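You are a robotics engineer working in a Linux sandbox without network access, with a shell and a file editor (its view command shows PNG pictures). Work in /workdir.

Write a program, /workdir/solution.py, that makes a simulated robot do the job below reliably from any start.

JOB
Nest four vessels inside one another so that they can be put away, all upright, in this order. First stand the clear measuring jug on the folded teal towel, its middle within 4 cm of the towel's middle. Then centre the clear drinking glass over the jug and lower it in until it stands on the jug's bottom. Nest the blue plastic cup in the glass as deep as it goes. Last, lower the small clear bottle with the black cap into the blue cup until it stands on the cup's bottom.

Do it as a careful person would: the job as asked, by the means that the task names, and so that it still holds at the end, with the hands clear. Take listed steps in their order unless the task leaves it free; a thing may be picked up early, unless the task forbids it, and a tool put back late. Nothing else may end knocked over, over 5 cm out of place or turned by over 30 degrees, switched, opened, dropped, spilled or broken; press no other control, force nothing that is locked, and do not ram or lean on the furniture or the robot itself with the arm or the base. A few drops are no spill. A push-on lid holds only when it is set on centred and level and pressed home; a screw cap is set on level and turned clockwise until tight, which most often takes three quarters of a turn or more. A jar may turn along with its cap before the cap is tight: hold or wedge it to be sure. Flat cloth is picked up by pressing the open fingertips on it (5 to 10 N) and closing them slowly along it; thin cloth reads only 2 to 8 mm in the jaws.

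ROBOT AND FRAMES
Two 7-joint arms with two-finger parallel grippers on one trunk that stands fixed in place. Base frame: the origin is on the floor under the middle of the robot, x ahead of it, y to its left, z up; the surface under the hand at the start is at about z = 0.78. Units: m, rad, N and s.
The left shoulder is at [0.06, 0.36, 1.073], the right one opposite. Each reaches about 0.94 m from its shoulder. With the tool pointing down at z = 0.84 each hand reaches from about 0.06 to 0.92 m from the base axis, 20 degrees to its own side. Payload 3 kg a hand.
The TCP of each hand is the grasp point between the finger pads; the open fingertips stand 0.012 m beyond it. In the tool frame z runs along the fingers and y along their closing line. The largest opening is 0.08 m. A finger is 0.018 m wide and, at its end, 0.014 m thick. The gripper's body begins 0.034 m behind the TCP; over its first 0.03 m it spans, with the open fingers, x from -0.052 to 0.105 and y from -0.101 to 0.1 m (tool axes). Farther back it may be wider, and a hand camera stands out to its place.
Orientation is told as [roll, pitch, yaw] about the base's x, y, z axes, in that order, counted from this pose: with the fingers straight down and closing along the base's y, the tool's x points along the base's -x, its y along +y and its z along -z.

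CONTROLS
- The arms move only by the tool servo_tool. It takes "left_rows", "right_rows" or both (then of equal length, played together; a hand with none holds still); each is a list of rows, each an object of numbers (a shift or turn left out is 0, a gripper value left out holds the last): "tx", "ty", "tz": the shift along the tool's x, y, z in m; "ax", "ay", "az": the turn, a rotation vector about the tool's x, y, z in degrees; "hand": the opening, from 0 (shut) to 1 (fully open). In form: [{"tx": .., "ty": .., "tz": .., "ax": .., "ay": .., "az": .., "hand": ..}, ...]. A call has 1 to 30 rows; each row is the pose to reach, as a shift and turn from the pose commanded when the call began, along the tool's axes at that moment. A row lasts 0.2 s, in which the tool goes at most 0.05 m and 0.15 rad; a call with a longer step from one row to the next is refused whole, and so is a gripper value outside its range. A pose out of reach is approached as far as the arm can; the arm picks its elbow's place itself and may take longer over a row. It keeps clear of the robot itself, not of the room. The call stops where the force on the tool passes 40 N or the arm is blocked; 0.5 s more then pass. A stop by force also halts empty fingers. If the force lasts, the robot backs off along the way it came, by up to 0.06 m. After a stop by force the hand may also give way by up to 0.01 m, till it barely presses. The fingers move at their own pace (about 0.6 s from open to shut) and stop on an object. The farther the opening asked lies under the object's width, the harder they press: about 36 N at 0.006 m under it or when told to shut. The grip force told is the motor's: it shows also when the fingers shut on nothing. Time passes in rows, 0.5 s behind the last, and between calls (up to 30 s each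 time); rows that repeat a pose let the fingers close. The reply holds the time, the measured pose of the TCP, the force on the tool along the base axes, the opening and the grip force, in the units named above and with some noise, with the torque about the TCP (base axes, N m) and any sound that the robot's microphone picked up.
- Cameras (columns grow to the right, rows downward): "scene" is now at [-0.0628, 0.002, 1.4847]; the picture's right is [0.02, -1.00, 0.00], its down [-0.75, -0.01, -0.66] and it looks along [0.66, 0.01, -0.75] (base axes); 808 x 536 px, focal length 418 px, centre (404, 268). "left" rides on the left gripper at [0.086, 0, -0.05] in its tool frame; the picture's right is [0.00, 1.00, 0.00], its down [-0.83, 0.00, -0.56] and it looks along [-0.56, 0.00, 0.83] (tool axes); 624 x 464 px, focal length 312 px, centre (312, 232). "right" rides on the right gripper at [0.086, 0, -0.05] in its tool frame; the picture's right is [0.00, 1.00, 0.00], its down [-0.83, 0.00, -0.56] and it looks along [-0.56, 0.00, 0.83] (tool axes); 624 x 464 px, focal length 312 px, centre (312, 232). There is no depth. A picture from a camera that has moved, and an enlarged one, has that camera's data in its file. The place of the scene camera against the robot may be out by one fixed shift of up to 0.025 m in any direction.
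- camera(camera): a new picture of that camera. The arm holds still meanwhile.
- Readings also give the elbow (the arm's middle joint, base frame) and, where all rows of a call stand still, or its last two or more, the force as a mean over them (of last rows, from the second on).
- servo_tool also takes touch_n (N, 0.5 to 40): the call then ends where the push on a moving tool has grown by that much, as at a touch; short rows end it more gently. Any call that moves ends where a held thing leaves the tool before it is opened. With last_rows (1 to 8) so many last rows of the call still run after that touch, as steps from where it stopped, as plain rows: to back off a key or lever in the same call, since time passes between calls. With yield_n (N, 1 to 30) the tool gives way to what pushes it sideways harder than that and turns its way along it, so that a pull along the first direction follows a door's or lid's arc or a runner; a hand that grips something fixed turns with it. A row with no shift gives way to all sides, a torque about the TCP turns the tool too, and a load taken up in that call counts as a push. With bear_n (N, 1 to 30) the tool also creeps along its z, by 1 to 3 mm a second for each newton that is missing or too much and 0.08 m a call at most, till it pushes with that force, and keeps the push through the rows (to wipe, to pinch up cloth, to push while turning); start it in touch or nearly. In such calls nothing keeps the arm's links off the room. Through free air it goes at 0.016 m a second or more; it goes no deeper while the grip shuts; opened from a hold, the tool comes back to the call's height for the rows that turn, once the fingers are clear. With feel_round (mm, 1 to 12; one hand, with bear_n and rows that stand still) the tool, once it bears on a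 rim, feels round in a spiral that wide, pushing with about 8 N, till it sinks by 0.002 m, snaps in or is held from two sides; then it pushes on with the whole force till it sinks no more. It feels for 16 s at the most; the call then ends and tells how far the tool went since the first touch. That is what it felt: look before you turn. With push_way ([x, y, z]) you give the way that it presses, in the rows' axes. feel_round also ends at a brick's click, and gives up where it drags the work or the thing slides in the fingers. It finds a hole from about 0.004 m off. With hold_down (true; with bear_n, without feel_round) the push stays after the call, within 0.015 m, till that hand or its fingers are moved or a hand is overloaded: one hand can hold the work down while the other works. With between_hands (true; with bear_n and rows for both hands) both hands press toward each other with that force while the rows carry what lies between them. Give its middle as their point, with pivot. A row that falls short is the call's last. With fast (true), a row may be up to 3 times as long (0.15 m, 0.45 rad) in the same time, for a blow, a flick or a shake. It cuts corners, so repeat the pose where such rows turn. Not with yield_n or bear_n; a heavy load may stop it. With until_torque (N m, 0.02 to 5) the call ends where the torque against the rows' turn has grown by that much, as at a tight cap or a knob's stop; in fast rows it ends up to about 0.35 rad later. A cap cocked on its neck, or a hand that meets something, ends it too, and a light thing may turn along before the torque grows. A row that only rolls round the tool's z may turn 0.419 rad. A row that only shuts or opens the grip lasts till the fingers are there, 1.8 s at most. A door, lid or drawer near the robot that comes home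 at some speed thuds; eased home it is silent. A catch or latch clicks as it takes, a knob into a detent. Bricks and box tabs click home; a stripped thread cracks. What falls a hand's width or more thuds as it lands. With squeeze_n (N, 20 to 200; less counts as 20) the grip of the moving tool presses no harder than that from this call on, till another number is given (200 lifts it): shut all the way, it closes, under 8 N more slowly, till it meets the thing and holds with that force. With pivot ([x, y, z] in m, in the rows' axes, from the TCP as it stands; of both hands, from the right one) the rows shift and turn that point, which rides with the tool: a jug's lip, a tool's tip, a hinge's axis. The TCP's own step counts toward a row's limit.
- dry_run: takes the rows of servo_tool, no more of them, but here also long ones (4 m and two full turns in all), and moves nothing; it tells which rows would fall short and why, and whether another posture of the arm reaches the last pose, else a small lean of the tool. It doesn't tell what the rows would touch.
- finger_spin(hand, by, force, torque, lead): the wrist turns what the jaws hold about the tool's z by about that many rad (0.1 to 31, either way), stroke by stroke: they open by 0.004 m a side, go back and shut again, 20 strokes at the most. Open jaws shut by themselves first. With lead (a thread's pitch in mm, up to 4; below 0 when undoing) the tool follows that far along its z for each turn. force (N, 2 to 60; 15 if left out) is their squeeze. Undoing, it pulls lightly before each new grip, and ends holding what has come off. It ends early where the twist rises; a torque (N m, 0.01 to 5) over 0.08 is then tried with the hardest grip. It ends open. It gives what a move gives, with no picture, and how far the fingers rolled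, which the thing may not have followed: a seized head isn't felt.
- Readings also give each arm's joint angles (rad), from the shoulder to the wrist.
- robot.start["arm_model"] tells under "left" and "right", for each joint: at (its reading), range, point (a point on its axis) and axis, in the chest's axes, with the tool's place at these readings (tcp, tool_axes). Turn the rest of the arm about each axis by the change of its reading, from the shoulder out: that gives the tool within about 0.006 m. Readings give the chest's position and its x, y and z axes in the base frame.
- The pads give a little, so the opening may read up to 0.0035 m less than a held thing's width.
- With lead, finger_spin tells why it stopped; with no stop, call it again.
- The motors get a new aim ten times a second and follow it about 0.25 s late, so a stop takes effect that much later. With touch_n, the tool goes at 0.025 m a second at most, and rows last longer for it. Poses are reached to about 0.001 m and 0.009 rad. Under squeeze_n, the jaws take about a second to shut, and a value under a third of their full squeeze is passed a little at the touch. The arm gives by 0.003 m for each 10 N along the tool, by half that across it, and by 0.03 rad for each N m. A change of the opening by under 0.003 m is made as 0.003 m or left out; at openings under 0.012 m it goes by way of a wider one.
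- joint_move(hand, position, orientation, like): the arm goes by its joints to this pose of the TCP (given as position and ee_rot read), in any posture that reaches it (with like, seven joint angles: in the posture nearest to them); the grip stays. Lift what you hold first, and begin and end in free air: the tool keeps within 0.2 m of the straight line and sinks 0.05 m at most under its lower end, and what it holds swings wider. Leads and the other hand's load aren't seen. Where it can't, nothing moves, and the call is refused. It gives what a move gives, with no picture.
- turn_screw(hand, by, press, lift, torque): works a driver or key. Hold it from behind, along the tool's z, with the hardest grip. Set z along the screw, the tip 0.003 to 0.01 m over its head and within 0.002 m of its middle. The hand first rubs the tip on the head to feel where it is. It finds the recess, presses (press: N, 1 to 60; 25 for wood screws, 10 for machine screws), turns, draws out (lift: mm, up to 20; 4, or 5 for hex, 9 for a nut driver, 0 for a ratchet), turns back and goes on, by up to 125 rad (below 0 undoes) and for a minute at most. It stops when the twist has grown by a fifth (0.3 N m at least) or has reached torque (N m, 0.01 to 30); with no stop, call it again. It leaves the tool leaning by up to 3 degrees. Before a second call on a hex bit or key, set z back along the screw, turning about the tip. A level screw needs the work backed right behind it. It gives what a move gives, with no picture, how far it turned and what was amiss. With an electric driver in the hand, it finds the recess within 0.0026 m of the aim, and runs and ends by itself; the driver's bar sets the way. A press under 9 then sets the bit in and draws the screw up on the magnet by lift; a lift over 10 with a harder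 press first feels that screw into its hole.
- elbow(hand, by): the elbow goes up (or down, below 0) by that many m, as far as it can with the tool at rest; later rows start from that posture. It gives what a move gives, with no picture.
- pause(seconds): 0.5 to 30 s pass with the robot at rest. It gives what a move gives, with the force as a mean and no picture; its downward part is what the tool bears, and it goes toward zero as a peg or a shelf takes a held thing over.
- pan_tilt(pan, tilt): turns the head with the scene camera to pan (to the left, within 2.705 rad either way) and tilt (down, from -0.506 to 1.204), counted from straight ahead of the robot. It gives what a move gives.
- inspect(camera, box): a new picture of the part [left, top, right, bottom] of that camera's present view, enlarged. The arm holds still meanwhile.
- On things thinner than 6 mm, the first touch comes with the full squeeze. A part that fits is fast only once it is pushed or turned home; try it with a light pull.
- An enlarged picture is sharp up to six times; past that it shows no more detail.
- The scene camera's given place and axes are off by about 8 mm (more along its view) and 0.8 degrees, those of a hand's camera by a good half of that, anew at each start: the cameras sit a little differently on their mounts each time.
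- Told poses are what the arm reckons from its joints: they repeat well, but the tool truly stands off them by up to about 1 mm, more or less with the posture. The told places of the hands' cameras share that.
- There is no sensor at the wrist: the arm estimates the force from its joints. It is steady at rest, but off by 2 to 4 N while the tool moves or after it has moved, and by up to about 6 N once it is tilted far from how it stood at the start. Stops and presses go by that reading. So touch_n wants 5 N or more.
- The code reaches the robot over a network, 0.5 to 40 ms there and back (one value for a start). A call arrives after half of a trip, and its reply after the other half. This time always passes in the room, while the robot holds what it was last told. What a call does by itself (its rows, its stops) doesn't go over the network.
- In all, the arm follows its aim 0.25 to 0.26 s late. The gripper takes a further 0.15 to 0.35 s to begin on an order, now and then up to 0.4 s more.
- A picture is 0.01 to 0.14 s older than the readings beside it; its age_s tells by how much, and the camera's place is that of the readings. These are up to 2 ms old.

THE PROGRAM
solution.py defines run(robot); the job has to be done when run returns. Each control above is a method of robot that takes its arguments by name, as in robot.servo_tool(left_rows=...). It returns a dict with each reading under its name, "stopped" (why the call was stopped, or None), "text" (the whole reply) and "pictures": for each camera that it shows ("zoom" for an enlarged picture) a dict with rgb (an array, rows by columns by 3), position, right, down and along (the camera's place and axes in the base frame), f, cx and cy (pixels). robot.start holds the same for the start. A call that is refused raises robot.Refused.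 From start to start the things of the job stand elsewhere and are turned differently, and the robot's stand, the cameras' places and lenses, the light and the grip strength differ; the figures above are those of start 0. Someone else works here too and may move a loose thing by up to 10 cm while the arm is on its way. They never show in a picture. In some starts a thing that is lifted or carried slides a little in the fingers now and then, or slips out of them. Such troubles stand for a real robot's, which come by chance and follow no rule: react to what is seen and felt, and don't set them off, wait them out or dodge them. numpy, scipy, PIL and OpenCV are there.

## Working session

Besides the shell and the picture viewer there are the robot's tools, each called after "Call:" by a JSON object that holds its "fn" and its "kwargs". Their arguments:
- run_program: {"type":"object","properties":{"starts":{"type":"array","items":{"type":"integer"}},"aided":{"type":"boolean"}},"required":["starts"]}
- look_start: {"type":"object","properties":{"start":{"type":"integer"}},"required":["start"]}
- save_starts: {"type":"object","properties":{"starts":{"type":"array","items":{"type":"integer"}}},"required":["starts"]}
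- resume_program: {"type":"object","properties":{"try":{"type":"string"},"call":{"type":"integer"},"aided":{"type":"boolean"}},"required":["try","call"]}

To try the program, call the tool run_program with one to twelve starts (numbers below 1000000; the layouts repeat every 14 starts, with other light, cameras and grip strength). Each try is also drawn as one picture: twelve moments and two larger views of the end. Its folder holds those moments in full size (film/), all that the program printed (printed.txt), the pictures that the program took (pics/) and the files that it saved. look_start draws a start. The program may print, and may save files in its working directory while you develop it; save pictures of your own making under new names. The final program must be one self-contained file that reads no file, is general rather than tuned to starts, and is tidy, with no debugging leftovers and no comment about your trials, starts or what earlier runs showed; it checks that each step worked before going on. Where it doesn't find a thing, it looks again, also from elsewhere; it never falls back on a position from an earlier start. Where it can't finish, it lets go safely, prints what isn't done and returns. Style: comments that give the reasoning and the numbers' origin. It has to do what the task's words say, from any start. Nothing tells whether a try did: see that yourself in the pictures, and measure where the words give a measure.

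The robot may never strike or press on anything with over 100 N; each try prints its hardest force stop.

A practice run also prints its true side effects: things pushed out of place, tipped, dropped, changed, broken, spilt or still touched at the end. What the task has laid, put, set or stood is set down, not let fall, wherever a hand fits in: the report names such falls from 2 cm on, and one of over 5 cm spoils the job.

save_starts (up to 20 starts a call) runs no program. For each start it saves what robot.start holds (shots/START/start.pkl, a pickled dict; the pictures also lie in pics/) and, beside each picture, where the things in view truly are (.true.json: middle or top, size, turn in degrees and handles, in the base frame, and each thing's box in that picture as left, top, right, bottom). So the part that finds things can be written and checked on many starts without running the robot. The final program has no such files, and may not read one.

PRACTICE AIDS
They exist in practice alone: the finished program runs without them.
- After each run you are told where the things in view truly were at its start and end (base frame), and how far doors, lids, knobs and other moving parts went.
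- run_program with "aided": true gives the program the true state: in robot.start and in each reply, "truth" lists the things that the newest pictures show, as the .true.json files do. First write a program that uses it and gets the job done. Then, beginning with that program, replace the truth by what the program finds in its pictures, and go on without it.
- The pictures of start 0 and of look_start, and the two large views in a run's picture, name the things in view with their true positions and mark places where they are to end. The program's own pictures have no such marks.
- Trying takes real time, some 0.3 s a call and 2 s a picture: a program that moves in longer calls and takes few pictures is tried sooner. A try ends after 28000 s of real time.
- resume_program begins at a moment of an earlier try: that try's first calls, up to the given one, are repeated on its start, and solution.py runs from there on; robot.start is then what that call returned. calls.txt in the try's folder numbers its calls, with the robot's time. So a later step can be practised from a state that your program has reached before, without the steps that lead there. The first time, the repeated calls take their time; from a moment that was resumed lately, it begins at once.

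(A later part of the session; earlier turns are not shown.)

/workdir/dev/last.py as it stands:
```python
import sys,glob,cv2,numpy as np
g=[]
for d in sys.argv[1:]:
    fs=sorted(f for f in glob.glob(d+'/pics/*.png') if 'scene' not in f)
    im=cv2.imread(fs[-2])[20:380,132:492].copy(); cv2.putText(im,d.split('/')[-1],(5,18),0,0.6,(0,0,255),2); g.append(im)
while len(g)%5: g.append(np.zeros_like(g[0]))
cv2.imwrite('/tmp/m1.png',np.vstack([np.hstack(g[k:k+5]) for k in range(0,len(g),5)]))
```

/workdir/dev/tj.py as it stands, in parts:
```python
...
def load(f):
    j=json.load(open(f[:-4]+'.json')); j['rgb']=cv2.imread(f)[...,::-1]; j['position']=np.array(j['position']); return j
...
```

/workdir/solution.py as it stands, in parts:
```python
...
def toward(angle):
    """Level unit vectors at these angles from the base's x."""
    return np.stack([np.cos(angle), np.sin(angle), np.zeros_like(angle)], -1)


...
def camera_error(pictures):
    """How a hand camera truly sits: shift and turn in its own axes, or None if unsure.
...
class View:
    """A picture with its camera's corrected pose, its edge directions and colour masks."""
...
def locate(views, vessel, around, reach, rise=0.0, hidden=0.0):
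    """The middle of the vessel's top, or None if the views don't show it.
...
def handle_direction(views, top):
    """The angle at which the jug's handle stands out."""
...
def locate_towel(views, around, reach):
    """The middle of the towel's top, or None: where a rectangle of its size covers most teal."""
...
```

View /tmp/m1.png

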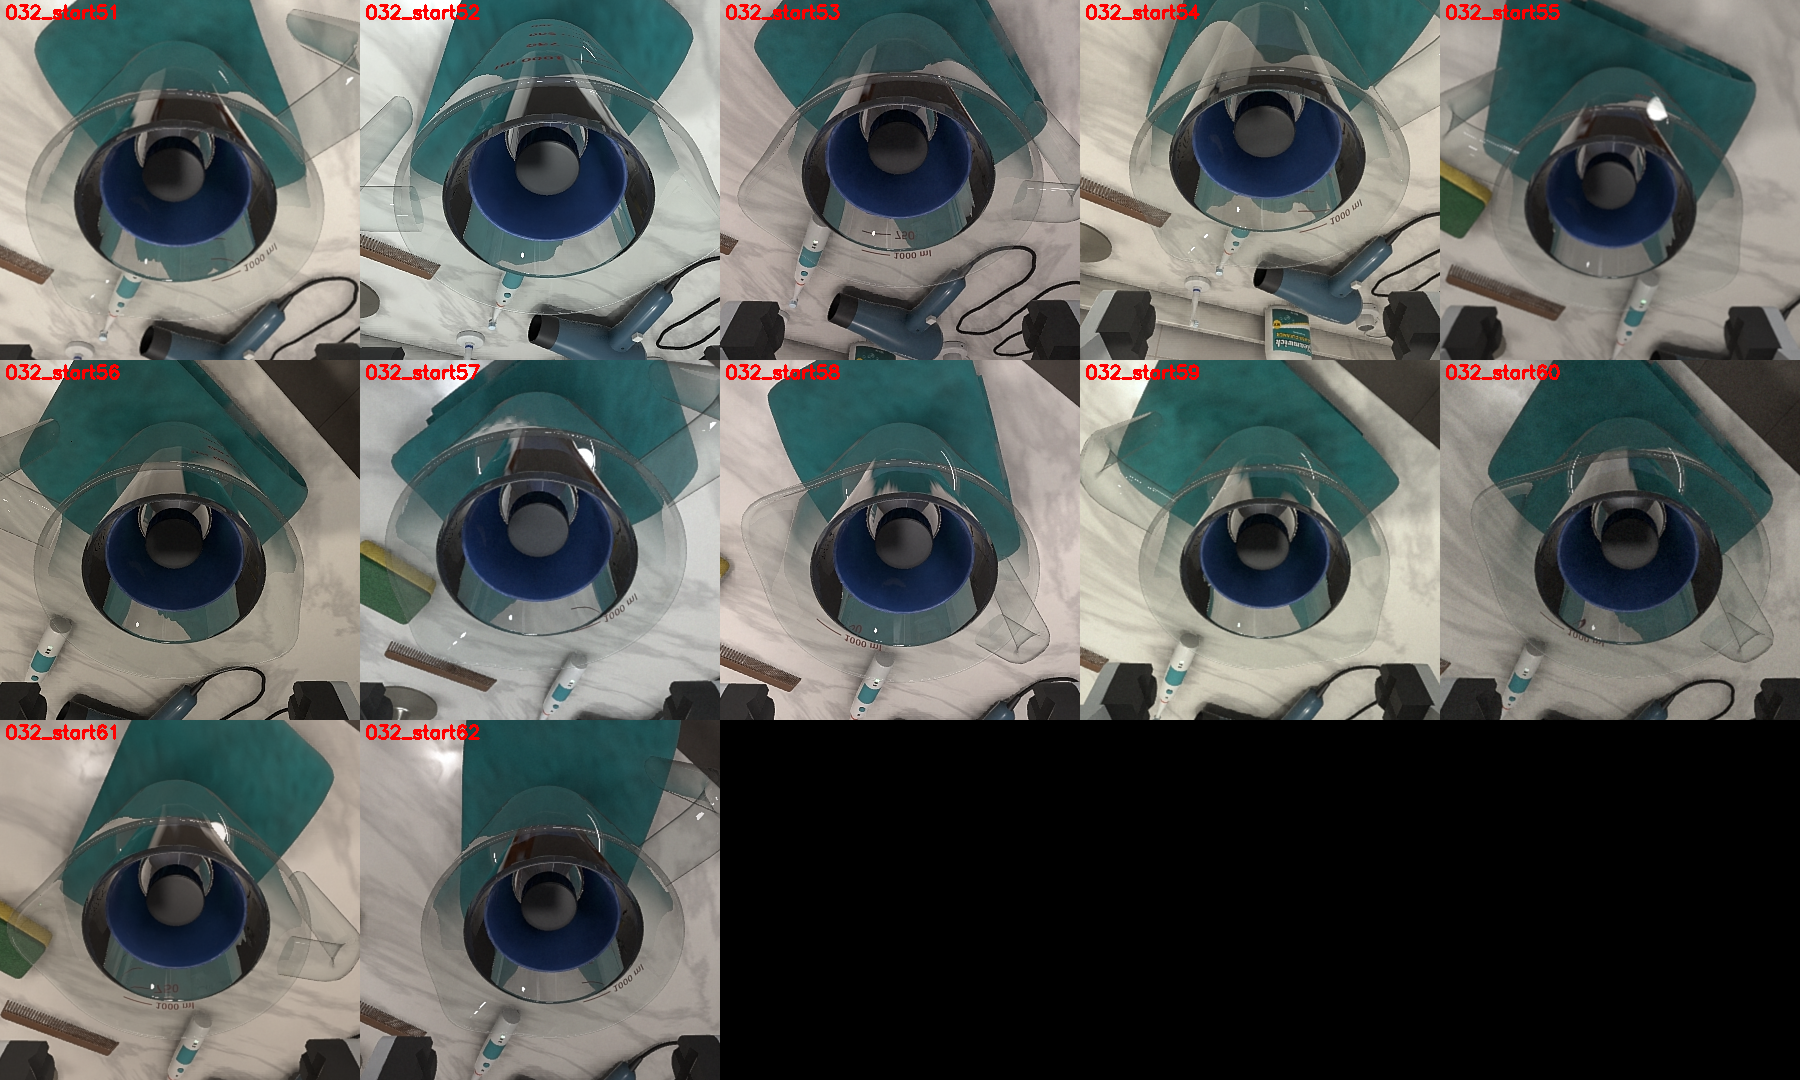

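View /workdir/runs/032_start60/film.png

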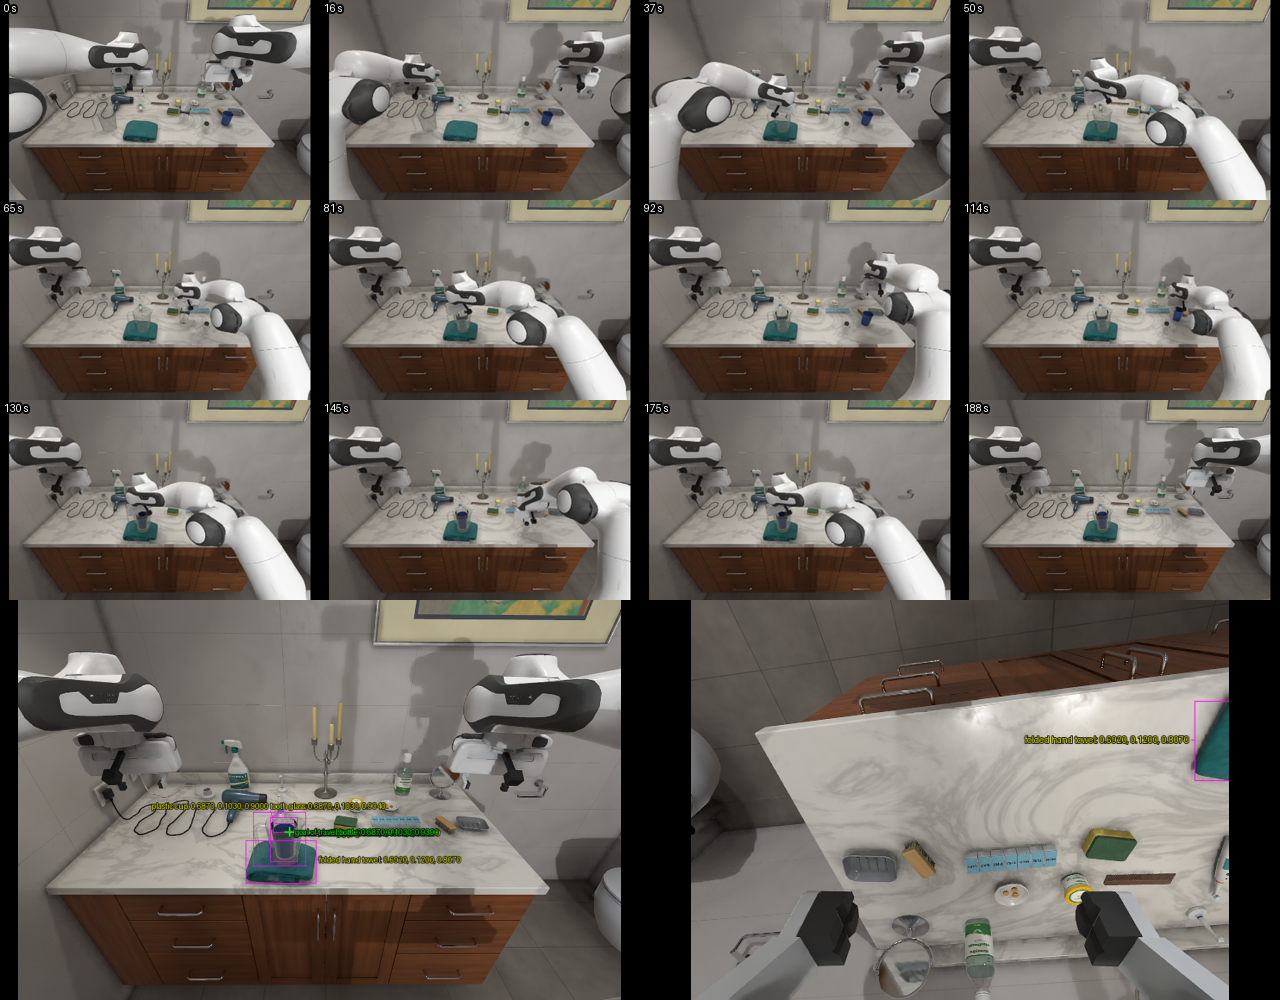

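Call:
{"fn": "run_program", "kwargs": {"starts": [63,64,65,66,67,68,69,70,71,72,73,74]}}

```text
start 63: the program ran to its end; ended at 164 s after 109 calls; force stops 0; side effects: none; picture: runs/033_start63/film.png
truly, at the start (base frame, m): measuring jug middle [0.661, 0.305, 0.852], turned 92.0 degrees; folded hand towel middle [0.721, -0.003, 0.807], turned -101.0 degrees; tooth glass middle [0.819, -0.23, 0.845], turned 79.0 degrees; plastic cup middle [0.693, -0.223, 0.83], turned -129.0 degrees; travel bottle middle [0.71, -0.4, 0.819], turned -180.0 degrees; travel bottle cap middle [0.71, -0.4, 0.854], turned 180.0 degrees
truly, at the end (base frame, m): measuring jug middle [0.726, 0.005, 0.908], turned 84.0 degrees; folded hand towel middle [0.721, -0.003, 0.807], turned -101.0 degrees; tooth glass middle [0.724, -0.009, 0.904], turned 98.0 degrees; plastic cup middle [0.724, -0.009, 0.9], turned -113.0 degrees; travel bottle middle [0.724, -0.01, 0.893], turned -149.0 degrees
truly, parts that move: dryer switch slides from 0 (shut) to 12 (open) mm: 0 at the start, 0 to 0 on the way, 0 at the end; left top drawer slides from 0 (shut) to 380 (open) mm: 0 at the start, 0 to 0 on the way, 0 at the end; monday lid turns from 0 (shut) to 115 (open) degrees: -0 at the start, -0 to -0 on the way, -0 at the end; tuesday lid turns from 0 (shut) to 115 (open) degrees: -0 at the start, -0 to -0 on the way, -0 at the end; wednesday lid turns from 0 (shut) to 115 (open) degrees: -0 at the start, -0 to -0 on the way, -0 at the end; thursday lid turns from 0 (shut) to 115 (open) degrees: -0 at the start, -0 to -0 on the way, -0 at the end; friday lid turns from 0 (shut) to 115 (open) degrees: -0 at the start, -0 to -0 on the way, -0 at the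 end; saturday lid turns from 0 (shut) to 115 (open) degrees: -0 at the start, -0 to -0 on the way, -0 at the end
Done: bottle in cup in glass in jug, on the towel.

start 64: the program ran to its end; ended at 170 s after 109 calls; force stops 0; side effects: none; picture: runs/033_start64/film.png
truly, at the start (base frame, m): measuring jug middle [0.771, 0.322, 0.852], turned 136.0 degrees; folded hand towel middle [0.803, 0.041, 0.807], turned 5.0 degrees; tooth glass middle [0.774, -0.195, 0.845], turned -109.0 degrees; plastic cup middle [0.87, -0.465, 0.83], turned 92.0 degrees; travel bottle middle [0.76, -0.35, 0.819], turned -180.0 degrees; travel bottle cap middle [0.76, -0.35, 0.854], turned 180.0 degrees
truly, at the end (base frame, m): measuring jug middle [0.778, 0.041, 0.908], turned 116.0 degrees; folded hand towel middle [0.803, 0.041, 0.807], turned 5.0 degrees; tooth glass middle [0.784, 0.028, 0.904], turned -94.0 degrees; plastic cup middle [0.784, 0.028, 0.9], turned 128.0 degrees
truly, parts that move: dryer switch slides from 0 (shut) to 12 (open) mm: 0 at the start, 0 to 0 on the way, 0 at the end; toothbrush button slides from 0 (shut) to 2 (open) mm: -0 at the start, -0 to -0 on the way, -0 at the end; left top drawer slides from 0 (shut) to 380 (open) mm: 0 at the start, 0 to 0 on the way, 0 at the end; monday lid turns from 0 (shut) to 115 (open) degrees: -0 at the start, -0 to -0 on the way, -0 at the end; tuesday lid turns from 0 (shut) to 115 (open) degrees: -0 at the start, -0 to -0 on the way, -0 at the end; wednesday lid turns from 0 (shut) to 115 (open) degrees: -0 at the start, -0 to -0 on the way, -0 at the end; thursday lid turns from 0 (shut) to 115 (open) degrees: -0 at the start, -0 to -0 on the way, -0 at the end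; friday lid turns from 0 (shut) to 115 (open) degrees: -0 at the start, -0 to -0 on the way, -0 at the end
Done: bottle in cup in glass in jug, on the towel.

start 65: the program ran to its end; ended at 223 s after 150 calls; force stops 0; side effects: none; picture: runs/033_start65/film.png
truly, at the start (base frame, m): measuring jug middle [0.687, 0.424, 0.852], turned -161.0 degrees; folded hand towel middle [0.733, 0.097, 0.807], turned 63.0 degrees; tooth glass middle [0.757, -0.197, 0.845], turned 51.0 degrees; plastic cup middle [0.811, -0.364, 0.83], turned 46.0 degrees; travel bottle middle [0.66, -0.35, 0.819], turned -180.0 degrees; travel bottle cap middle [0.66, -0.35, 0.854], turned 180.0 degrees
truly, at the end (base frame, m): measuring jug middle [0.712, 0.087, 0.908], turned 166.0 degrees; folded hand towel middle [0.733, 0.097, 0.807], turned 63.0 degrees; tooth glass middle [0.724, 0.081, 0.904], turned 67.0 degrees; plastic cup middle [0.724, 0.081, 0.9], turned 81.0 degrees; travel bottle middle [0.725, 0.08, 0.893], turned -142.0 degrees
truly, parts that move: dryer switch slides from 0 (shut) to 12 (open) mm: 0 at the start, 0 to 0 on the way, 0 at the end; left top drawer slides from 0 (shut) to 380 (open) mm: 0 at the start, 0 to 0 on the way, 0 at the end; toothbrush button slides from 0 (shut) to 2 (open) mm: -0 at the start, -0 to -0 on the way, -0 at the end; monday lid turns from 0 (shut) to 115 (open) degrees: -0 at the start, -0 to -0 on the way, -0 at the end; tuesday lid turns from 0 (shut) to 115 (open) degrees: -0 at the start, -0 to -0 on the way, -0 at the end; wednesday lid turns from 0 (shut) to 115 (open) degrees: -0 at the start, -0 to -0 on the way, -0 at the end; thursday lid turns from 0 (shut) to 115 (open)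 degrees: -0 at the start, -0 to -0 on the way, -0 at the end; friday lid turns from 0 (shut) to 115 (open) degrees: -0 at the start, -0 to -0 on the way, -0 at the end
Done: bottle in cup in glass in jug, on the towel.

start 66: the program ran to its end; ended at 165 s after 109 calls; force stops 0; side effects: none; picture: runs/033_start66/film.png
truly, at the start (base frame, m): measuring jug middle [0.668, 0.31, 0.852], turned -42.0 degrees; folded hand towel middle [0.794, 0.028, 0.807], turned 179.0 degrees; tooth glass middle [0.794, -0.238, 0.845], turned -34.0 degrees; plastic cup middle [0.639, -0.315, 0.83], turned -16.0 degrees; travel bottle middle [0.71, -0.4, 0.819], turned -180.0 degrees; travel bottle cap middle [0.71, -0.4, 0.854], turned 180.0 degrees
truly, at the end (base frame, m): measuring jug middle [0.783, 0.009, 0.908], turned -63.0 degrees; folded hand towel middle [0.794, 0.028, 0.807], turned 179.0 degrees; tooth glass middle [0.774, 0.021, 0.904], turned -16.0 degrees; plastic cup middle [0.774, 0.021, 0.9], turned 12.0 degrees
truly, parts that move: dryer switch slides from 0 (shut) to 12 (open) mm: 0 at the start, 0 to 0 on the way, 0 at the end; left top drawer slides from 0 (shut) to 380 (open) mm: 0 at the start, 0 to 0 on the way, 0 at the end; monday lid turns from 0 (shut) to 115 (open) degrees: -0 at the start, -0 to -0 on the way, -0 at the end; tuesday lid turns from 0 (shut) to 115 (open) degrees: -0 at the start, -0 to -0 on the way, -0 at the end; wednesday lid turns from 0 (shut) to 115 (open) degrees: -0 at the start, -0 to -0 on the way, -0 at the end; thursday lid turns from 0 (shut) to 115 (open) degrees: -0 at the start, -0 to -0 on the way, -0 at the end; friday lid turns from 0 (shut) to 115 (open) degrees: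 -0 at the start, -0 to -0 on the way, -0 at the end; saturday lid turns from 0 (shut) to 115 (open) degrees: -0 at the start, -0 to -0 on the way, -0 at the end
Done: bottle in cup in glass in jug, on the towel.

start 67: the program ran to its end; ended at 169 s after 109 calls; force stops 0; side effects: none; picture: runs/033_start67/film.png
truly, at the start (base frame, m): measuring jug middle [0.746, 0.492, 0.852], turned 166.0 degrees; folded hand towel middle [0.748, 0.102, 0.807], turned -105.0 degrees; tooth glass middle [0.65, -0.17, 0.845], turned -145.0 degrees; plastic cup middle [0.687, -0.538, 0.83], turned -47.0 degrees; travel bottle middle [0.71, -0.4, 0.819], turned -180.0 degrees
truly, at the end (base frame, m): measuring jug middle [0.731, 0.098, 0.908], turned 118.0 degrees; folded hand towel middle [0.748, 0.102, 0.807], turned -105.0 degrees; tooth glass middle [0.736, 0.083, 0.904], turned -128.0 degrees; plastic cup middle [0.736, 0.083, 0.9], turned 4.0 degrees
truly, parts that move: dryer switch slides from 0 (shut) to 12 (open) mm: 0 at the start, 0 to 0 on the way, 0 at the end; left top drawer slides from 0 (shut) to 380 (open) mm: 0 at the start, 0 to 0 on the way, 0 at the end; toothbrush button slides from 0 (shut) to 2 (open) mm: -0 at the start, -0 to -0 on the way, -0 at the end; monday lid turns from 0 (shut) to 115 (open) degrees: -0 at the start, -0 to -0 on the way, -0 at the end; tuesday lid turns from 0 (shut) to 115 (open) degrees: -0 at the start, -0 to -0 on the way, -0 at the end; wednesday lid turns from 0 (shut) to 115 (open) degrees: -0 at the start, -0 to -0 on the way, -0 at the end; thursday lid turns from 0 (shut) to 115 (open) degrees: -0 at the start, -0 to -0 on the way, -0 at the end; friday lid turns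 from 0 (shut) to 115 (open) degrees: -0 at the start, -0 to -0 on the way, -0 at the end
Done: bottle in cup in glass in jug, on the towel.

start 68: the program ran to its end; ended at 172 s after 109 calls; force stops 0; side effects: none; picture: runs/033_start68/film.png
truly, at the start (base frame, m): measuring jug middle [0.695, 0.367, 0.852], turned -145.0 degrees; folded hand towel middle [0.799, 0.08, 0.807], turned 178.0 degrees; tooth glass middle [0.65, -0.18, 0.845], turned -11.0 degrees; plastic cup middle [0.749, -0.452, 0.83], turned 19.0 degrees; travel bottle middle [0.71, -0.35, 0.819], turned -180.0 degrees; travel bottle cap middle [0.71, -0.35, 0.854], turned 180.0 degrees
truly, at the end (base frame, m): measuring jug middle [0.773, 0.068, 0.908], turned 162.0 degrees; folded hand towel middle [0.799, 0.08, 0.807], turned 178.0 degrees; tooth glass middle [0.783, 0.06, 0.904], turned 6.0 degrees; plastic cup middle [0.783, 0.06, 0.9], turned 73.0 degrees; travel bottle middle [0.783, 0.059, 0.893], turned -151.0 degrees
truly, parts that move: dryer switch slides from 0 (shut) to 12 (open) mm: 0 at the start, 0 to 0 on the way, 0 at the end; left top drawer slides from 0 (shut) to 380 (open) mm: 0 at the start, 0 to 0 on the way, 0 at the end; toothbrush button slides from 0 (shut) to 2 (open) mm: -0 at the start, -0 to -0 on the way, -0 at the end; monday lid turns from 0 (shut) to 115 (open) degrees: -0 at the start, -0 to -0 on the way, -0 at the end; tuesday lid turns from 0 (shut) to 115 (open) degrees: -0 at the start, -0 to -0 on the way, -0 at the end; wednesday lid turns from 0 (shut) to 115 (open) degrees: -0 at the start, -0 to -0 on the way, -0 at the end; thursday lid turns from 0 (shut) to 115 (open) degrees: -0 at the start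, -0 to -0 on the way, -0 at the end; friday lid turns from 0 (shut) to 115 (open) degrees: -0 at the start, -0 to -0 on the way, -0 at the end
Done: bottle in cup in glass in jug, on the towel.

start 69: the program ran to its end; ended at 170 s after 109 calls; force stops 0; side effects: none; picture: runs/033_start69/film.png
truly, at the start (base frame, m): measuring jug middle [0.784, 0.219, 0.852], turned -91.0 degrees; folded hand towel middle [0.769, -0.036, 0.807], turned -85.0 degrees; tooth glass middle [0.696, -0.283, 0.845], turned -79.0 degrees; plastic cup middle [0.83, -0.342, 0.83], turned 29.0 degrees; travel bottle middle [0.71, -0.4, 0.819], turned -180.0 degrees; travel bottle cap middle [0.71, -0.4, 0.854], turned 180.0 degrees
truly, at the end (base frame, m): measuring jug middle [0.759, -0.047, 0.908], turned -96.0 degrees; folded hand towel middle [0.769, -0.036, 0.807], turned -85.0 degrees; tooth glass middle [0.758, -0.034, 0.904], turned -60.0 degrees; plastic cup middle [0.758, -0.034, 0.9], turned 54.0 degrees
truly, parts that move: dryer switch slides from 0 (shut) to 12 (open) mm: 0 at the start, 0 to 0 on the way, 0 at the end; toothbrush button slides from 0 (shut) to 2 (open) mm: -0 at the start, -0 to -0 on the way, -0 at the end; left top drawer slides from 0 (shut) to 380 (open) mm: 0 at the start, 0 to 0 on the way, 0 at the end; monday lid turns from 0 (shut) to 115 (open) degrees: -0 at the start, -0 to -0 on the way, -0 at the end; tuesday lid turns from 0 (shut) to 115 (open) degrees: -0 at the start, -0 to -0 on the way, -0 at the end; wednesday lid turns from 0 (shut) to 115 (open) degrees: -0 at the start, -0 to -0 on the way, -0 at the end; thursday lid turns from 0 (shut) to 115 (open) degrees: -0 at the start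, -0 to -0 on the way, -0 at the end; friday lid turns from 0 (shut) to 115 (open) degrees: -0 at the start, -0 to -0 on the way, -0 at the end
Done: bottle in cup in glass in jug, on the towel.

start 70: the program ran to its end; ended at 175 s after 109 calls; force stops 0; side effects: none; picture: runs/033_start70/film.png
truly, at the start (base frame, m): measuring jug middle [0.685, 0.391, 0.852], turned -56.0 degrees; folded hand towel middle [0.658, 0.138, 0.807], turned -89.0 degrees; tooth glass middle [0.803, -0.355, 0.845], turned 21.0 degrees; plastic cup middle [0.677, -0.446, 0.83], turned 33.0 degrees; travel bottle middle [0.66, -0.35, 0.819], turned -180.0 degrees; travel bottle cap middle [0.66, -0.35, 0.854], turned 180.0 degrees
truly, at the end (base frame, m): measuring jug middle [0.653, 0.126, 0.908], turned -80.0 degrees; folded hand towel middle [0.658, 0.138, 0.807], turned -89.0 degrees; tooth glass middle [0.65, 0.142, 0.904], turned 61.0 degrees; plastic cup middle [0.65, 0.142, 0.9], turned 81.0 degrees
truly, parts that move: dryer switch slides from 0 (shut) to 12 (open) mm: 0 at the start, 0 to 0 on the way, 0 at the end; left top drawer slides from 0 (shut) to 380 (open) mm: 0 at the start, 0 to 0 on the way, 0 at the end; thursday lid turns from 0 (shut) to 115 (open) degrees: -0 at the start, -0 to -0 on the way, -0 at the end; friday lid turns from 0 (shut) to 115 (open) degrees: -0 at the start, -0 to -0 on the way, -0 at the end; wednesday lid turns from 0 (shut) to 115 (open) degrees: -0 at the start, -0 to -0 on the way, -0 at the end; saturday lid turns from 0 (shut) to 115 (open) degrees: -0 at the start, -0 to -0 on the way, -0 at the end; tuesday lid turns from 0 (shut) to 115 (open) degrees: -0 at the start, -0 to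 -0 on the way, -0 at the end; sunday lid turns from 0 (shut) to 115 (open) degrees: -0 at the start, -0 to -0 on the way, -0 at the end
Done: bottle in cup in glass in jug, on the towel.

start 71: the program ran to its end; ended at 174 s after 109 calls; force stops 0; side effects: none; picture: runs/033_start71/film.png
truly, at the start (base frame, m): measuring jug middle [0.755, 0.416, 0.852], turned -155.0 degrees; folded hand towel middle [0.769, 0.016, 0.807], turned -30.0 degrees; tooth glass middle [0.882, -0.259, 0.845], turned -38.0 degrees; plastic cup middle [0.758, -0.419, 0.83], turned 8.0 degrees; travel bottle middle [0.76, -0.3, 0.819], turned 180.0 degrees
truly, at the end (base frame, m): measuring jug middle [0.744, 0.015, 0.908], turned 159.0 degrees; folded hand towel middle [0.769, 0.016, 0.807], turned -30.0 degrees; tooth glass middle [0.759, 0.01, 0.904], turned -20.0 degrees; plastic cup middle [0.759, 0.01, 0.9], turned 41.0 degrees
truly, parts that move: dryer switch slides from 0 (shut) to 12 (open) mm: 0 at the start, 0 to 0 on the way, 0 at the end; left top drawer slides from 0 (shut) to 380 (open) mm: 0 at the start, 0 to 0 on the way, 0 at the end; toothbrush button slides from 0 (shut) to 2 (open) mm: -0 at the start, -0 to -0 on the way, -0 at the end; monday lid turns from 0 (shut) to 115 (open) degrees: -0 at the start, -0 to -0 on the way, -0 at the end; tuesday lid turns from 0 (shut) to 115 (open) degrees: -0 at the start, -0 to -0 on the way, -0 at the end; wednesday lid turns from 0 (shut) to 115 (open) degrees: -0 at the start, -0 to -0 on the way, -0 at the end; thursday lid turns from 0 (shut) to 115 (open) degrees: -0 at the start, -0 to -0 on the way, -0 at the end; friday lid turns from 0 (shut) to 115 (open)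 degrees: -0 at the start, -0 to -0 on the way, -0 at the end
Done: bottle in cup in glass in jug, on the towel.

start 72: the program ran to its end; ended at 173 s after 109 calls; force stops 0; side effects: none; picture: runs/033_start72/film.png
truly, at the start (base frame, m): measuring jug middle [0.685, 0.456, 0.852], turned 107.0 degrees; folded hand towel middle [0.718, 0.049, 0.807], turned -124.0 degrees; tooth glass middle [0.645, -0.205, 0.845], turned -37.0 degrees; plastic cup middle [0.859, -0.266, 0.83], turned 86.0 degrees; travel bottle middle [0.71, -0.35, 0.819], turned 180.0 degrees; travel bottle cap middle [0.71, -0.35, 0.854], turned 180.0 degrees
truly, at the end (base frame, m): measuring jug middle [0.715, 0.049, 0.908], turned 89.0 degrees; folded hand towel middle [0.718, 0.049, 0.807], turned -124.0 degrees; tooth glass middle [0.72, 0.036, 0.904], turned -16.0 degrees; plastic cup middle [0.72, 0.036, 0.9], turned 118.0 degrees; travel bottle middle [0.72, 0.035, 0.893], turned -150.0 degrees
truly, parts that move: dryer switch slides from 0 (shut) to 12 (open) mm: 0 at the start, 0 to 0 on the way, 0 at the end; left top drawer slides from 0 (shut) to 380 (open) mm: 0 at the start, 0 to 0 on the way, 0 at the end; monday lid turns from 0 (shut) to 115 (open) degrees: -0 at the start, -0 to -0 on the way, -0 at the end; tuesday lid turns from 0 (shut) to 115 (open) degrees: -0 at the start, -0 to -0 on the way, -0 at the end; wednesday lid turns from 0 (shut) to 115 (open) degrees: -0 at the start, -0 to -0 on the way, -0 at the end; toothbrush button slides from 0 (shut) to 2 (open) mm: -0 at the start, -0 to -0 on the way, -0 at the end; thursday lid turns from 0 (shut) to 115 (open) degrees: -0 at the start, -0 to -0 on the way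, -0 at the end; friday lid turns from 0 (shut) to 115 (open) degrees: -0 at the start, -0 to -0 on the way, -0 at the end
Done: bottle in cup in glass in jug, on the towel.

start 73: the program ran to its end; ended at 167 s after 109 calls; force stops 0; side effects: none; picture: runs/033_start73/film.png
truly, at the start (base frame, m): measuring jug middle [0.778, 0.448, 0.852], turned -80.0 degrees; folded hand towel middle [0.701, 0.055, 0.807], turned 85.0 degrees; tooth glass middle [0.667, -0.258, 0.845], turned -9.0 degrees; plastic cup middle [0.802, -0.32, 0.83], turned -81.0 degrees; travel bottle middle [0.71, -0.4, 0.819], turned 180.0 degrees; travel bottle cap middle [0.71, -0.4, 0.854], turned 180.0 degrees
truly, at the end (base frame, m): measuring jug middle [0.7, 0.044, 0.908], turned -93.0 degrees; folded hand towel middle [0.701, 0.055, 0.807], turned 85.0 degrees; tooth glass middle [0.702, 0.06, 0.904], turned 14.0 degrees; plastic cup middle [0.702, 0.06, 0.9], turned -50.0 degrees
truly, parts that move: dryer switch slides from 0 (shut) to 12 (open) mm: 0 at the start, 0 to 0 on the way, 0 at the end; left top drawer slides from 0 (shut) to 380 (open) mm: 0 at the start, 0 to 0 on the way, 0 at the end; toothbrush button slides from 0 (shut) to 2 (open) mm: -0 at the start, -0 to -0 on the way, -0 at the end; monday lid turns from 0 (shut) to 115 (open) degrees: -0 at the start, -0 to -0 on the way, -0 at the end; tuesday lid turns from 0 (shut) to 115 (open) degrees: -0 at the start, -0 to -0 on the way, -0 at the end; wednesday lid turns from 0 (shut) to 115 (open) degrees: -0 at the start, -0 to -0 on the way, -0 at the end; thursday lid turns from 0 (shut) to 115 (open) degrees: -0 at the start, -0 to -0 on the way, -0 at the end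; friday lid turns from 0 (shut) to 115 (open) degrees: -0 at the start, -0 to -0 on the way, -0 at the end
Done: bottle in cup in glass in jug, on the towel.

start 74: the program ran to its end; ended at 170 s after 109 calls; force stops 0; side effects: none; picture: runs/033_start74/film.png
truly, at the start (base frame, m): measuring jug middle [0.732, 0.373, 0.852], turned 113.0 degrees; folded hand towel middle [0.692, 0.12, 0.807], turned -93.0 degrees; tooth glass middle [0.822, -0.208, 0.845], turned 97.0 degrees; plastic cup middle [0.794, -0.533, 0.83], turned -45.0 degrees; travel bottle middle [0.71, -0.35, 0.819], turned -180.0 degrees; travel bottle cap middle [0.71, -0.35, 0.854], turned 180.0 degrees
truly, at the end (base frame, m): measuring jug middle [0.682, 0.12, 0.908], turned 90.0 degrees; folded hand towel middle [0.692, 0.12, 0.807], turned -93.0 degrees; tooth glass middle [0.679, 0.104, 0.904], turned 123.0 degrees; plastic cup middle [0.679, 0.104, 0.9], turned 6.0 degrees
truly, parts that move: dryer switch slides from 0 (shut) to 12 (open) mm: 0 at the start, 0 to 0 on the way, 0 at the end; left top drawer slides from 0 (shut) to 380 (open) mm: 0 at the start, 0 to 0 on the way, 0 at the end; monday lid turns from 0 (shut) to 115 (open) degrees: -0 at the start, -0 to -0 on the way, -0 at the end; tuesday lid turns from 0 (shut) to 115 (open) degrees: -0 at the start, -0 to -0 on the way, -0 at the end; wednesday lid turns from 0 (shut) to 115 (open) degrees: -0 at the start, -0 to -0 on the way, -0 at the end; thursday lid turns from 0 (shut) to 115 (open) degrees: -0 at the start, -0 to -0 on the way, -0 at the end; friday lid turns from 0 (shut) to 115 (open) degrees: -0 at the start, -0 to -0 on the way, -0 at the end; saturday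 lid turns from 0 (shut) to 115 (open) degrees: -0 at the start, -0 to -0 on the way, -0 at the end
Done: bottle in cup in glass in jug, on the towel.
```

```bash
cd /workdir && python3 dev/last.py runs/033_* && cat runs/033_start65/printed.txt && awk '{printf "%s:%s:%s ", $1,$2,substr($4,1,3)} END{print ""}' runs/033_start65/calls.txt && python3 - <<'E'
import json,glob,numpy as np
for f in sorted(glob.glob('/workdir/runs/033_start65/pics/*.json')):
    j=json.load(open(f))
    print(f.split('/')[-1], np.round(j.get('position',j.get('place',[0,0,0])),3))
E
```

```text
Done: bottle in cup in glass in jug, on the towel.
1:1.4:ser 2:1.4:cam 3:2.7:ser 4:2.7:cam 5:4.1:ser 6:4.1:cam 7:5.7:ser 8:5.7:cam 9:7.3:ser 10:7.3:cam 11:8.9:ser 12:8.9:cam 13:16.8:ser 14:16.9:cam 15:18.2:ser 16:18.2:cam 17:19.6:ser 18:19.6:cam 19:21.2:ser 20:22.1:ser 21:24.8:ser 22:24.8:cam 23:30.4:ser 24:31.7:ser 25:34.7:ser 26:34.7:cam 27:36.4:ser 28:36.4:cam 29:38.1:ser 30:41.7:ser 31:42.6:ser 32:43.7:ser 33:45.1:ser 34:46.2:ser 35:48.9:ser 36:50.5:ser 37:54.2:ser 38:54.2:cam 39:55.3:ser 40:55.3:cam 41:58.7:ser 42:62.0:ser 43:62.0:cam 44:64.1:ser 45:64.1:cam 46:66.2:ser 47:66.3:cam 48:67.8:ser 49:68.8:ser 50:71.5:ser 51:71.5:cam 52:77.1:ser 53:78.0:ser 54:79.3:ser 55:79.4:cam 56:83.0:ser 57:84.1:ser 58:85.2:ser 59:86.6:ser 60:87.7:ser 61:90.4:ser 62:92.0:ser 63:95.3:ser 64:95.3:cam 65:96.3:ser 66:96.3:cam 67:98.5:ser 68:98.6:cam 69:99.7:ser 70:99.7:cam 71:101.3:ser 72:102.2:ser 73:103.8:ser 74:105.1:ser 75:106.6:ser 76:107.3:ser 77:108.9:ser 78:108.9:cam 79:110.1:ser 80:110.2:cam 81:111.2:ser 82:111.3:cam 83:112.7:ser 84:113.6:ser 85:115.2:ser 86:115.2:cam 87:120.8:ser 88:123.0:ser 89:124.9:ser 90:124.9:cam 91:130.7:ser 92:134.3:ser 93:135.4:ser 94:136.7:ser 95:137.9:ser 96:138.8:ser 97:139.5:ser 98:141.0:ser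 99:141.1:cam 100:142.1:ser 101:142.1:cam 102:145.4:ser 103:145.5:cam 104:146.9:ser 105:146.9:cam 106:148.7:ser 107:149.6:ser 108:151.0:ser 109:151.0:cam 110:156.6:ser 111:158.7:ser 112:162.3:ser 113:162.3:cam 114:167.6:ser 115:170.9:ser 116:172.1:ser 117:173.0:ser 118:174.1:ser 119:175.0:ser 120:175.9:ser 121:177.2:ser 122:177.2:cam 123:178.2:ser 124:178.2:cam 125:182.8:ser 126:182.8:cam 127:185.1:ser 128:185.1:cam 129:186.3:ser 130:187.2:ser 131:188.6:ser 132:188.6:cam 133:190.3:ser 134:192.4:ser 135:195.9:ser 136:196.0:cam 137:201.1:ser 138:203.6:ser 139:204.3:ser 140:209.9:ser 141:211.4:ser 142:212.5:ser 143:213.4:ser 144:214.3:ser 145:215.8:ser 146:215.8:cam 147:217.6:ser 148:217.6:cam 149:219.9:ser 150:223.2:ser 
000_left.json [0.419 0.14  1.246]
000_right.json [ 0.42  -0.281  1.253]
000_scene.json [-4.80e-02 -1.00e-03  1.51e+00]
002_left.json [0.537 0.224 1.223]
004_left.json [0.532 0.351 1.221]
006_left.json [0.535 0.478 1.224]
009_right.json [ 0.537 -0.224  1.222]
011_right.json [ 0.534 -0.353  1.222]
013_right.json [ 0.536 -0.48   1.222]
016_left.json [0.618 0.42  1.096]
018_left.json [0.556 0.353 1.147]
020_left.json [0.622 0.45  1.032]
025_left.json [0.616 0.45  0.945]
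030_left.json [0.632 0.118 1.034]
033_left.json [0.635 0.23  1.034]
046_right.json [0.638 0.034 1.089]
048_right.json [0.632 0.008 1.14 ]
052_left.json [0.632 0.119 1.153]
054_left.json [0.543 0.086 1.201]
056_left.json [0.638 0.131 1.087]
061_left.json [0.637 0.131 1.   ]
066_left.json [0.677 0.156 1.035]
077_right.json [0.648 0.032 1.084]
080_right.json [0.643 0.007 1.134]
082_right.json [ 0.675 -0.218  1.094]
084_right.json [ 0.67  -0.218  1.014]
094_right.json [ 0.674 -0.214  1.091]
096_right.json [ 0.67  -0.158  1.092]
098_right.json [ 0.666 -0.159  1.014]
103_right.json [ 0.667 -0.158  0.952]
108_right.json [0.637 0.022 1.164]
119_right.json [0.649 0.031 1.085]
121_right.json [0.644 0.005 1.136]
124_right.json [ 0.725 -0.365  1.093]
126_right.json [ 0.723 -0.365  0.984]
130_right.json [ 0.724 -0.364  0.932]
135_right.json [0.64  0.023 1.145]
146_right.json [0.649 0.03  1.084]
148_right.json [0.644 0.005 1.136]
150_right.json [ 0.574 -0.352  1.094]
152_right.json [ 0.572 -0.354  0.966]
157_right.json [ 0.574 -0.352  0.914]
161_right.json [0.641 0.026 1.127]
173_right.json [0.648 0.031 1.084]
175_right.json [0.644 0.005 1.136]
```

View /tmp/m1.png

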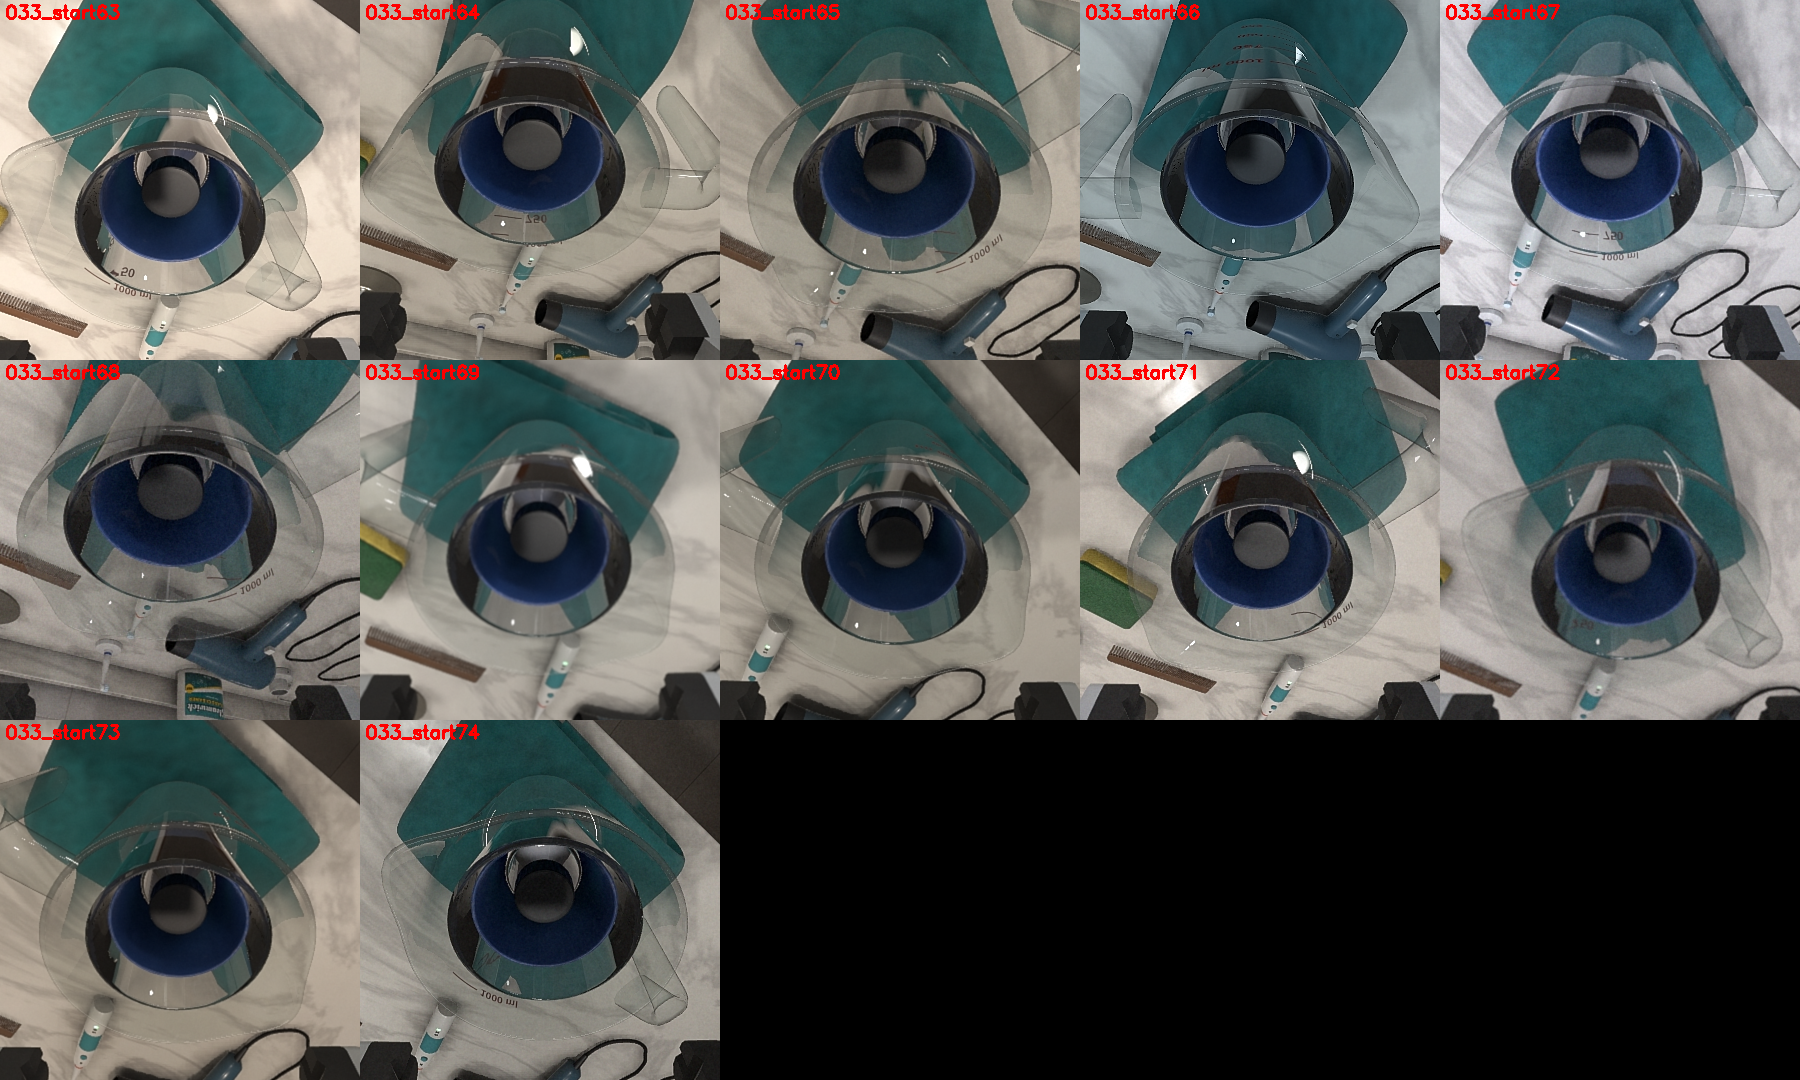

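View /workdir/runs/033_start65/film.png

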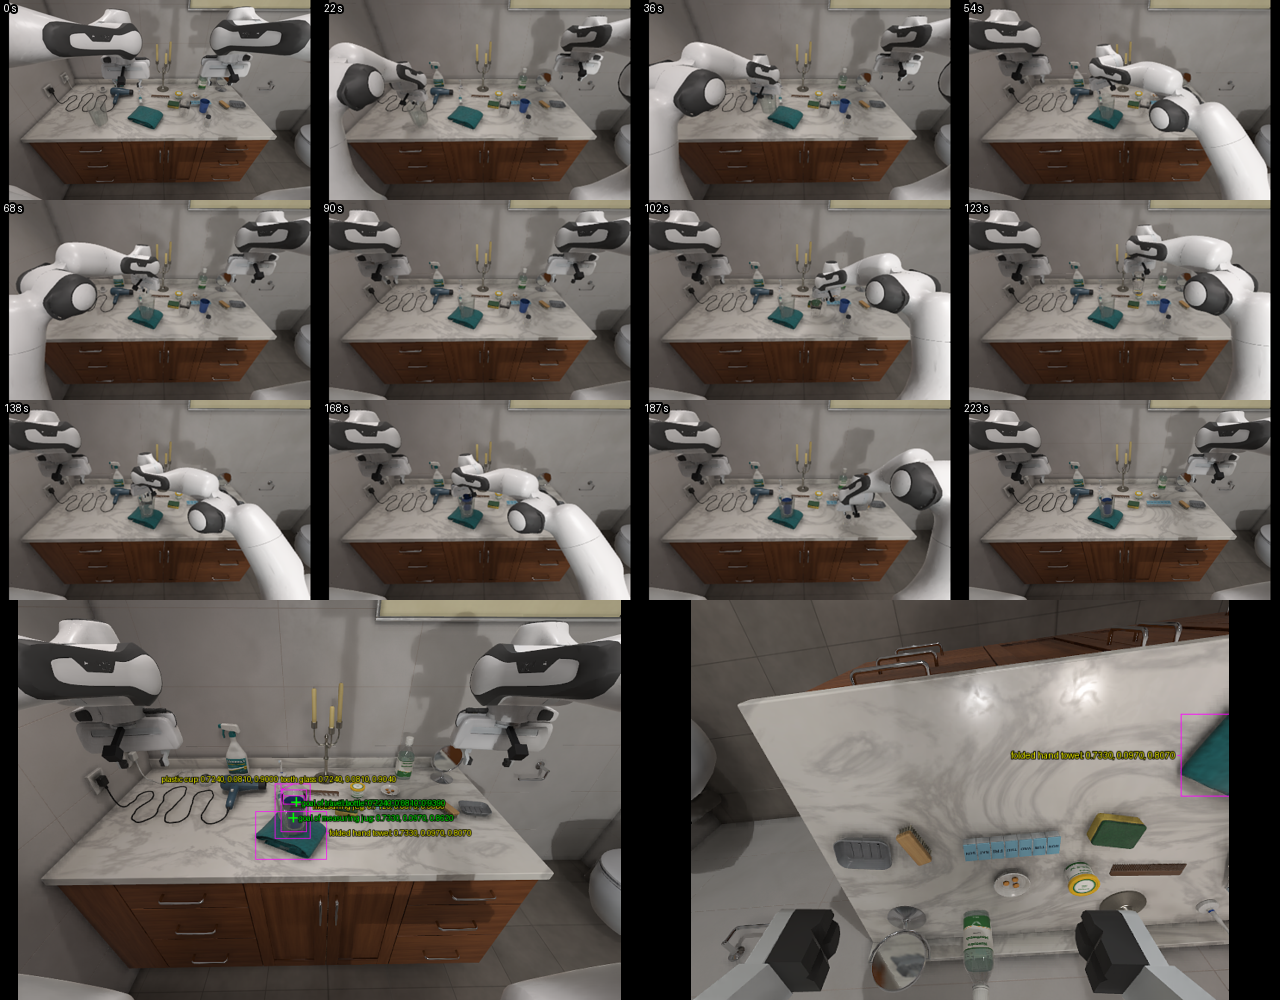

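```bash
cd /workdir && python3 - <<'E'
import cv2,numpy as np,json,sys
sys.path.insert(0,'.')
import solution as S
d='runs/033_start65/pics/'
def pic(n):
    j=json.load(open(d+n+'.json')); p={k:(np.array(v) if isinstance(v,list) else v) for k,v in j.items()}
    p['rgb']=cv2.imread(d+n+'.png')[...,::-1].copy(); return p
print(json.load(open(d+'046_right.json')).keys())
eR=S.camera_error([pic(n) for n in ('009_right','011_right','013_right')])
eL=S.camera_error([pic(n) for n in ('002_left','004_left','006_left')])
sv=[S.View(pic(n),eL) for n in ('002_left','004_left','006_left')]+[S.View(pic(n),eR) for n in ('009_right','011_right','013_right')]
tw=S.locate_towel(sv,np.array([.75,0,.78]),(0.25,0.7)); print('towel survey',tw)
for n in ('030_left','033_left','066_left'):
    print(n,S.locate_towel([S.View(pic(n),eL)],tw,0.13))
for a,b in (('046_right','048_right'),('077_right','080_right')):
    v=[S.View(pic(a),eR),S.View(pic(b),eR)]
    t=S.locate(v,S.JUG,np.array([.724,.081,.98]),0.03); h=S.handle_direction(v,t)
    print(a,t,np.degrees(h),'towel',S.locate_towel(v,tw,0.13), 'mid',t+0.0145*S.toward(h))
for n in ('082_right','084_right','094_right','096_right','098_right'):
    print(n,S.locate([S.View(pic(n),eR)],S.GLASS,np.array([.757,-.17,.91]),0.06))
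g=[]
for n in ('046_right','077_right','084_right','094_right'):
    im=cv2.imread(d+n+'.png'); cv2.putText(im,n,(5,18),0,0.6,(0,0,255),2); g.append(im)
cv2.imwrite('/tmp/m2.png',np.vstack([np.hstack(g[:2]),np.hstack(g[2:])]))
E
```

```text
dict_keys(['position', 'right', 'down', 'along', 'f', 'cx', 'cy', 'age_s'])
towel survey [0.73172727 0.09490909 0.835     ]
030_left None
033_left [0.73022727 0.09040909 0.835     ]
066_left [0.7309378  0.09885646 0.835     ]
046_right [0.71081069 0.08292409 0.98      ] 190.0 towel [0.73057343 0.09075524 0.835     ] mid [0.69653097 0.08040619 0.98      ]
077_right [0.72528161 0.08193242 0.98      ] 166.0 towel [0.72787013 0.08998052 0.835     ] mid [0.71121232 0.08544029 0.98      ]
082_right [ 0.75686034 -0.19768466  0.91      ]
084_right [ 0.75851688 -0.19297086  0.91      ]
094_right [ 0.75111571 -0.13001148  0.91      ]
096_right [ 0.75066636 -0.1311889   0.91      ]
098_right [ 0.75168313 -0.12959285  0.91      ]
```

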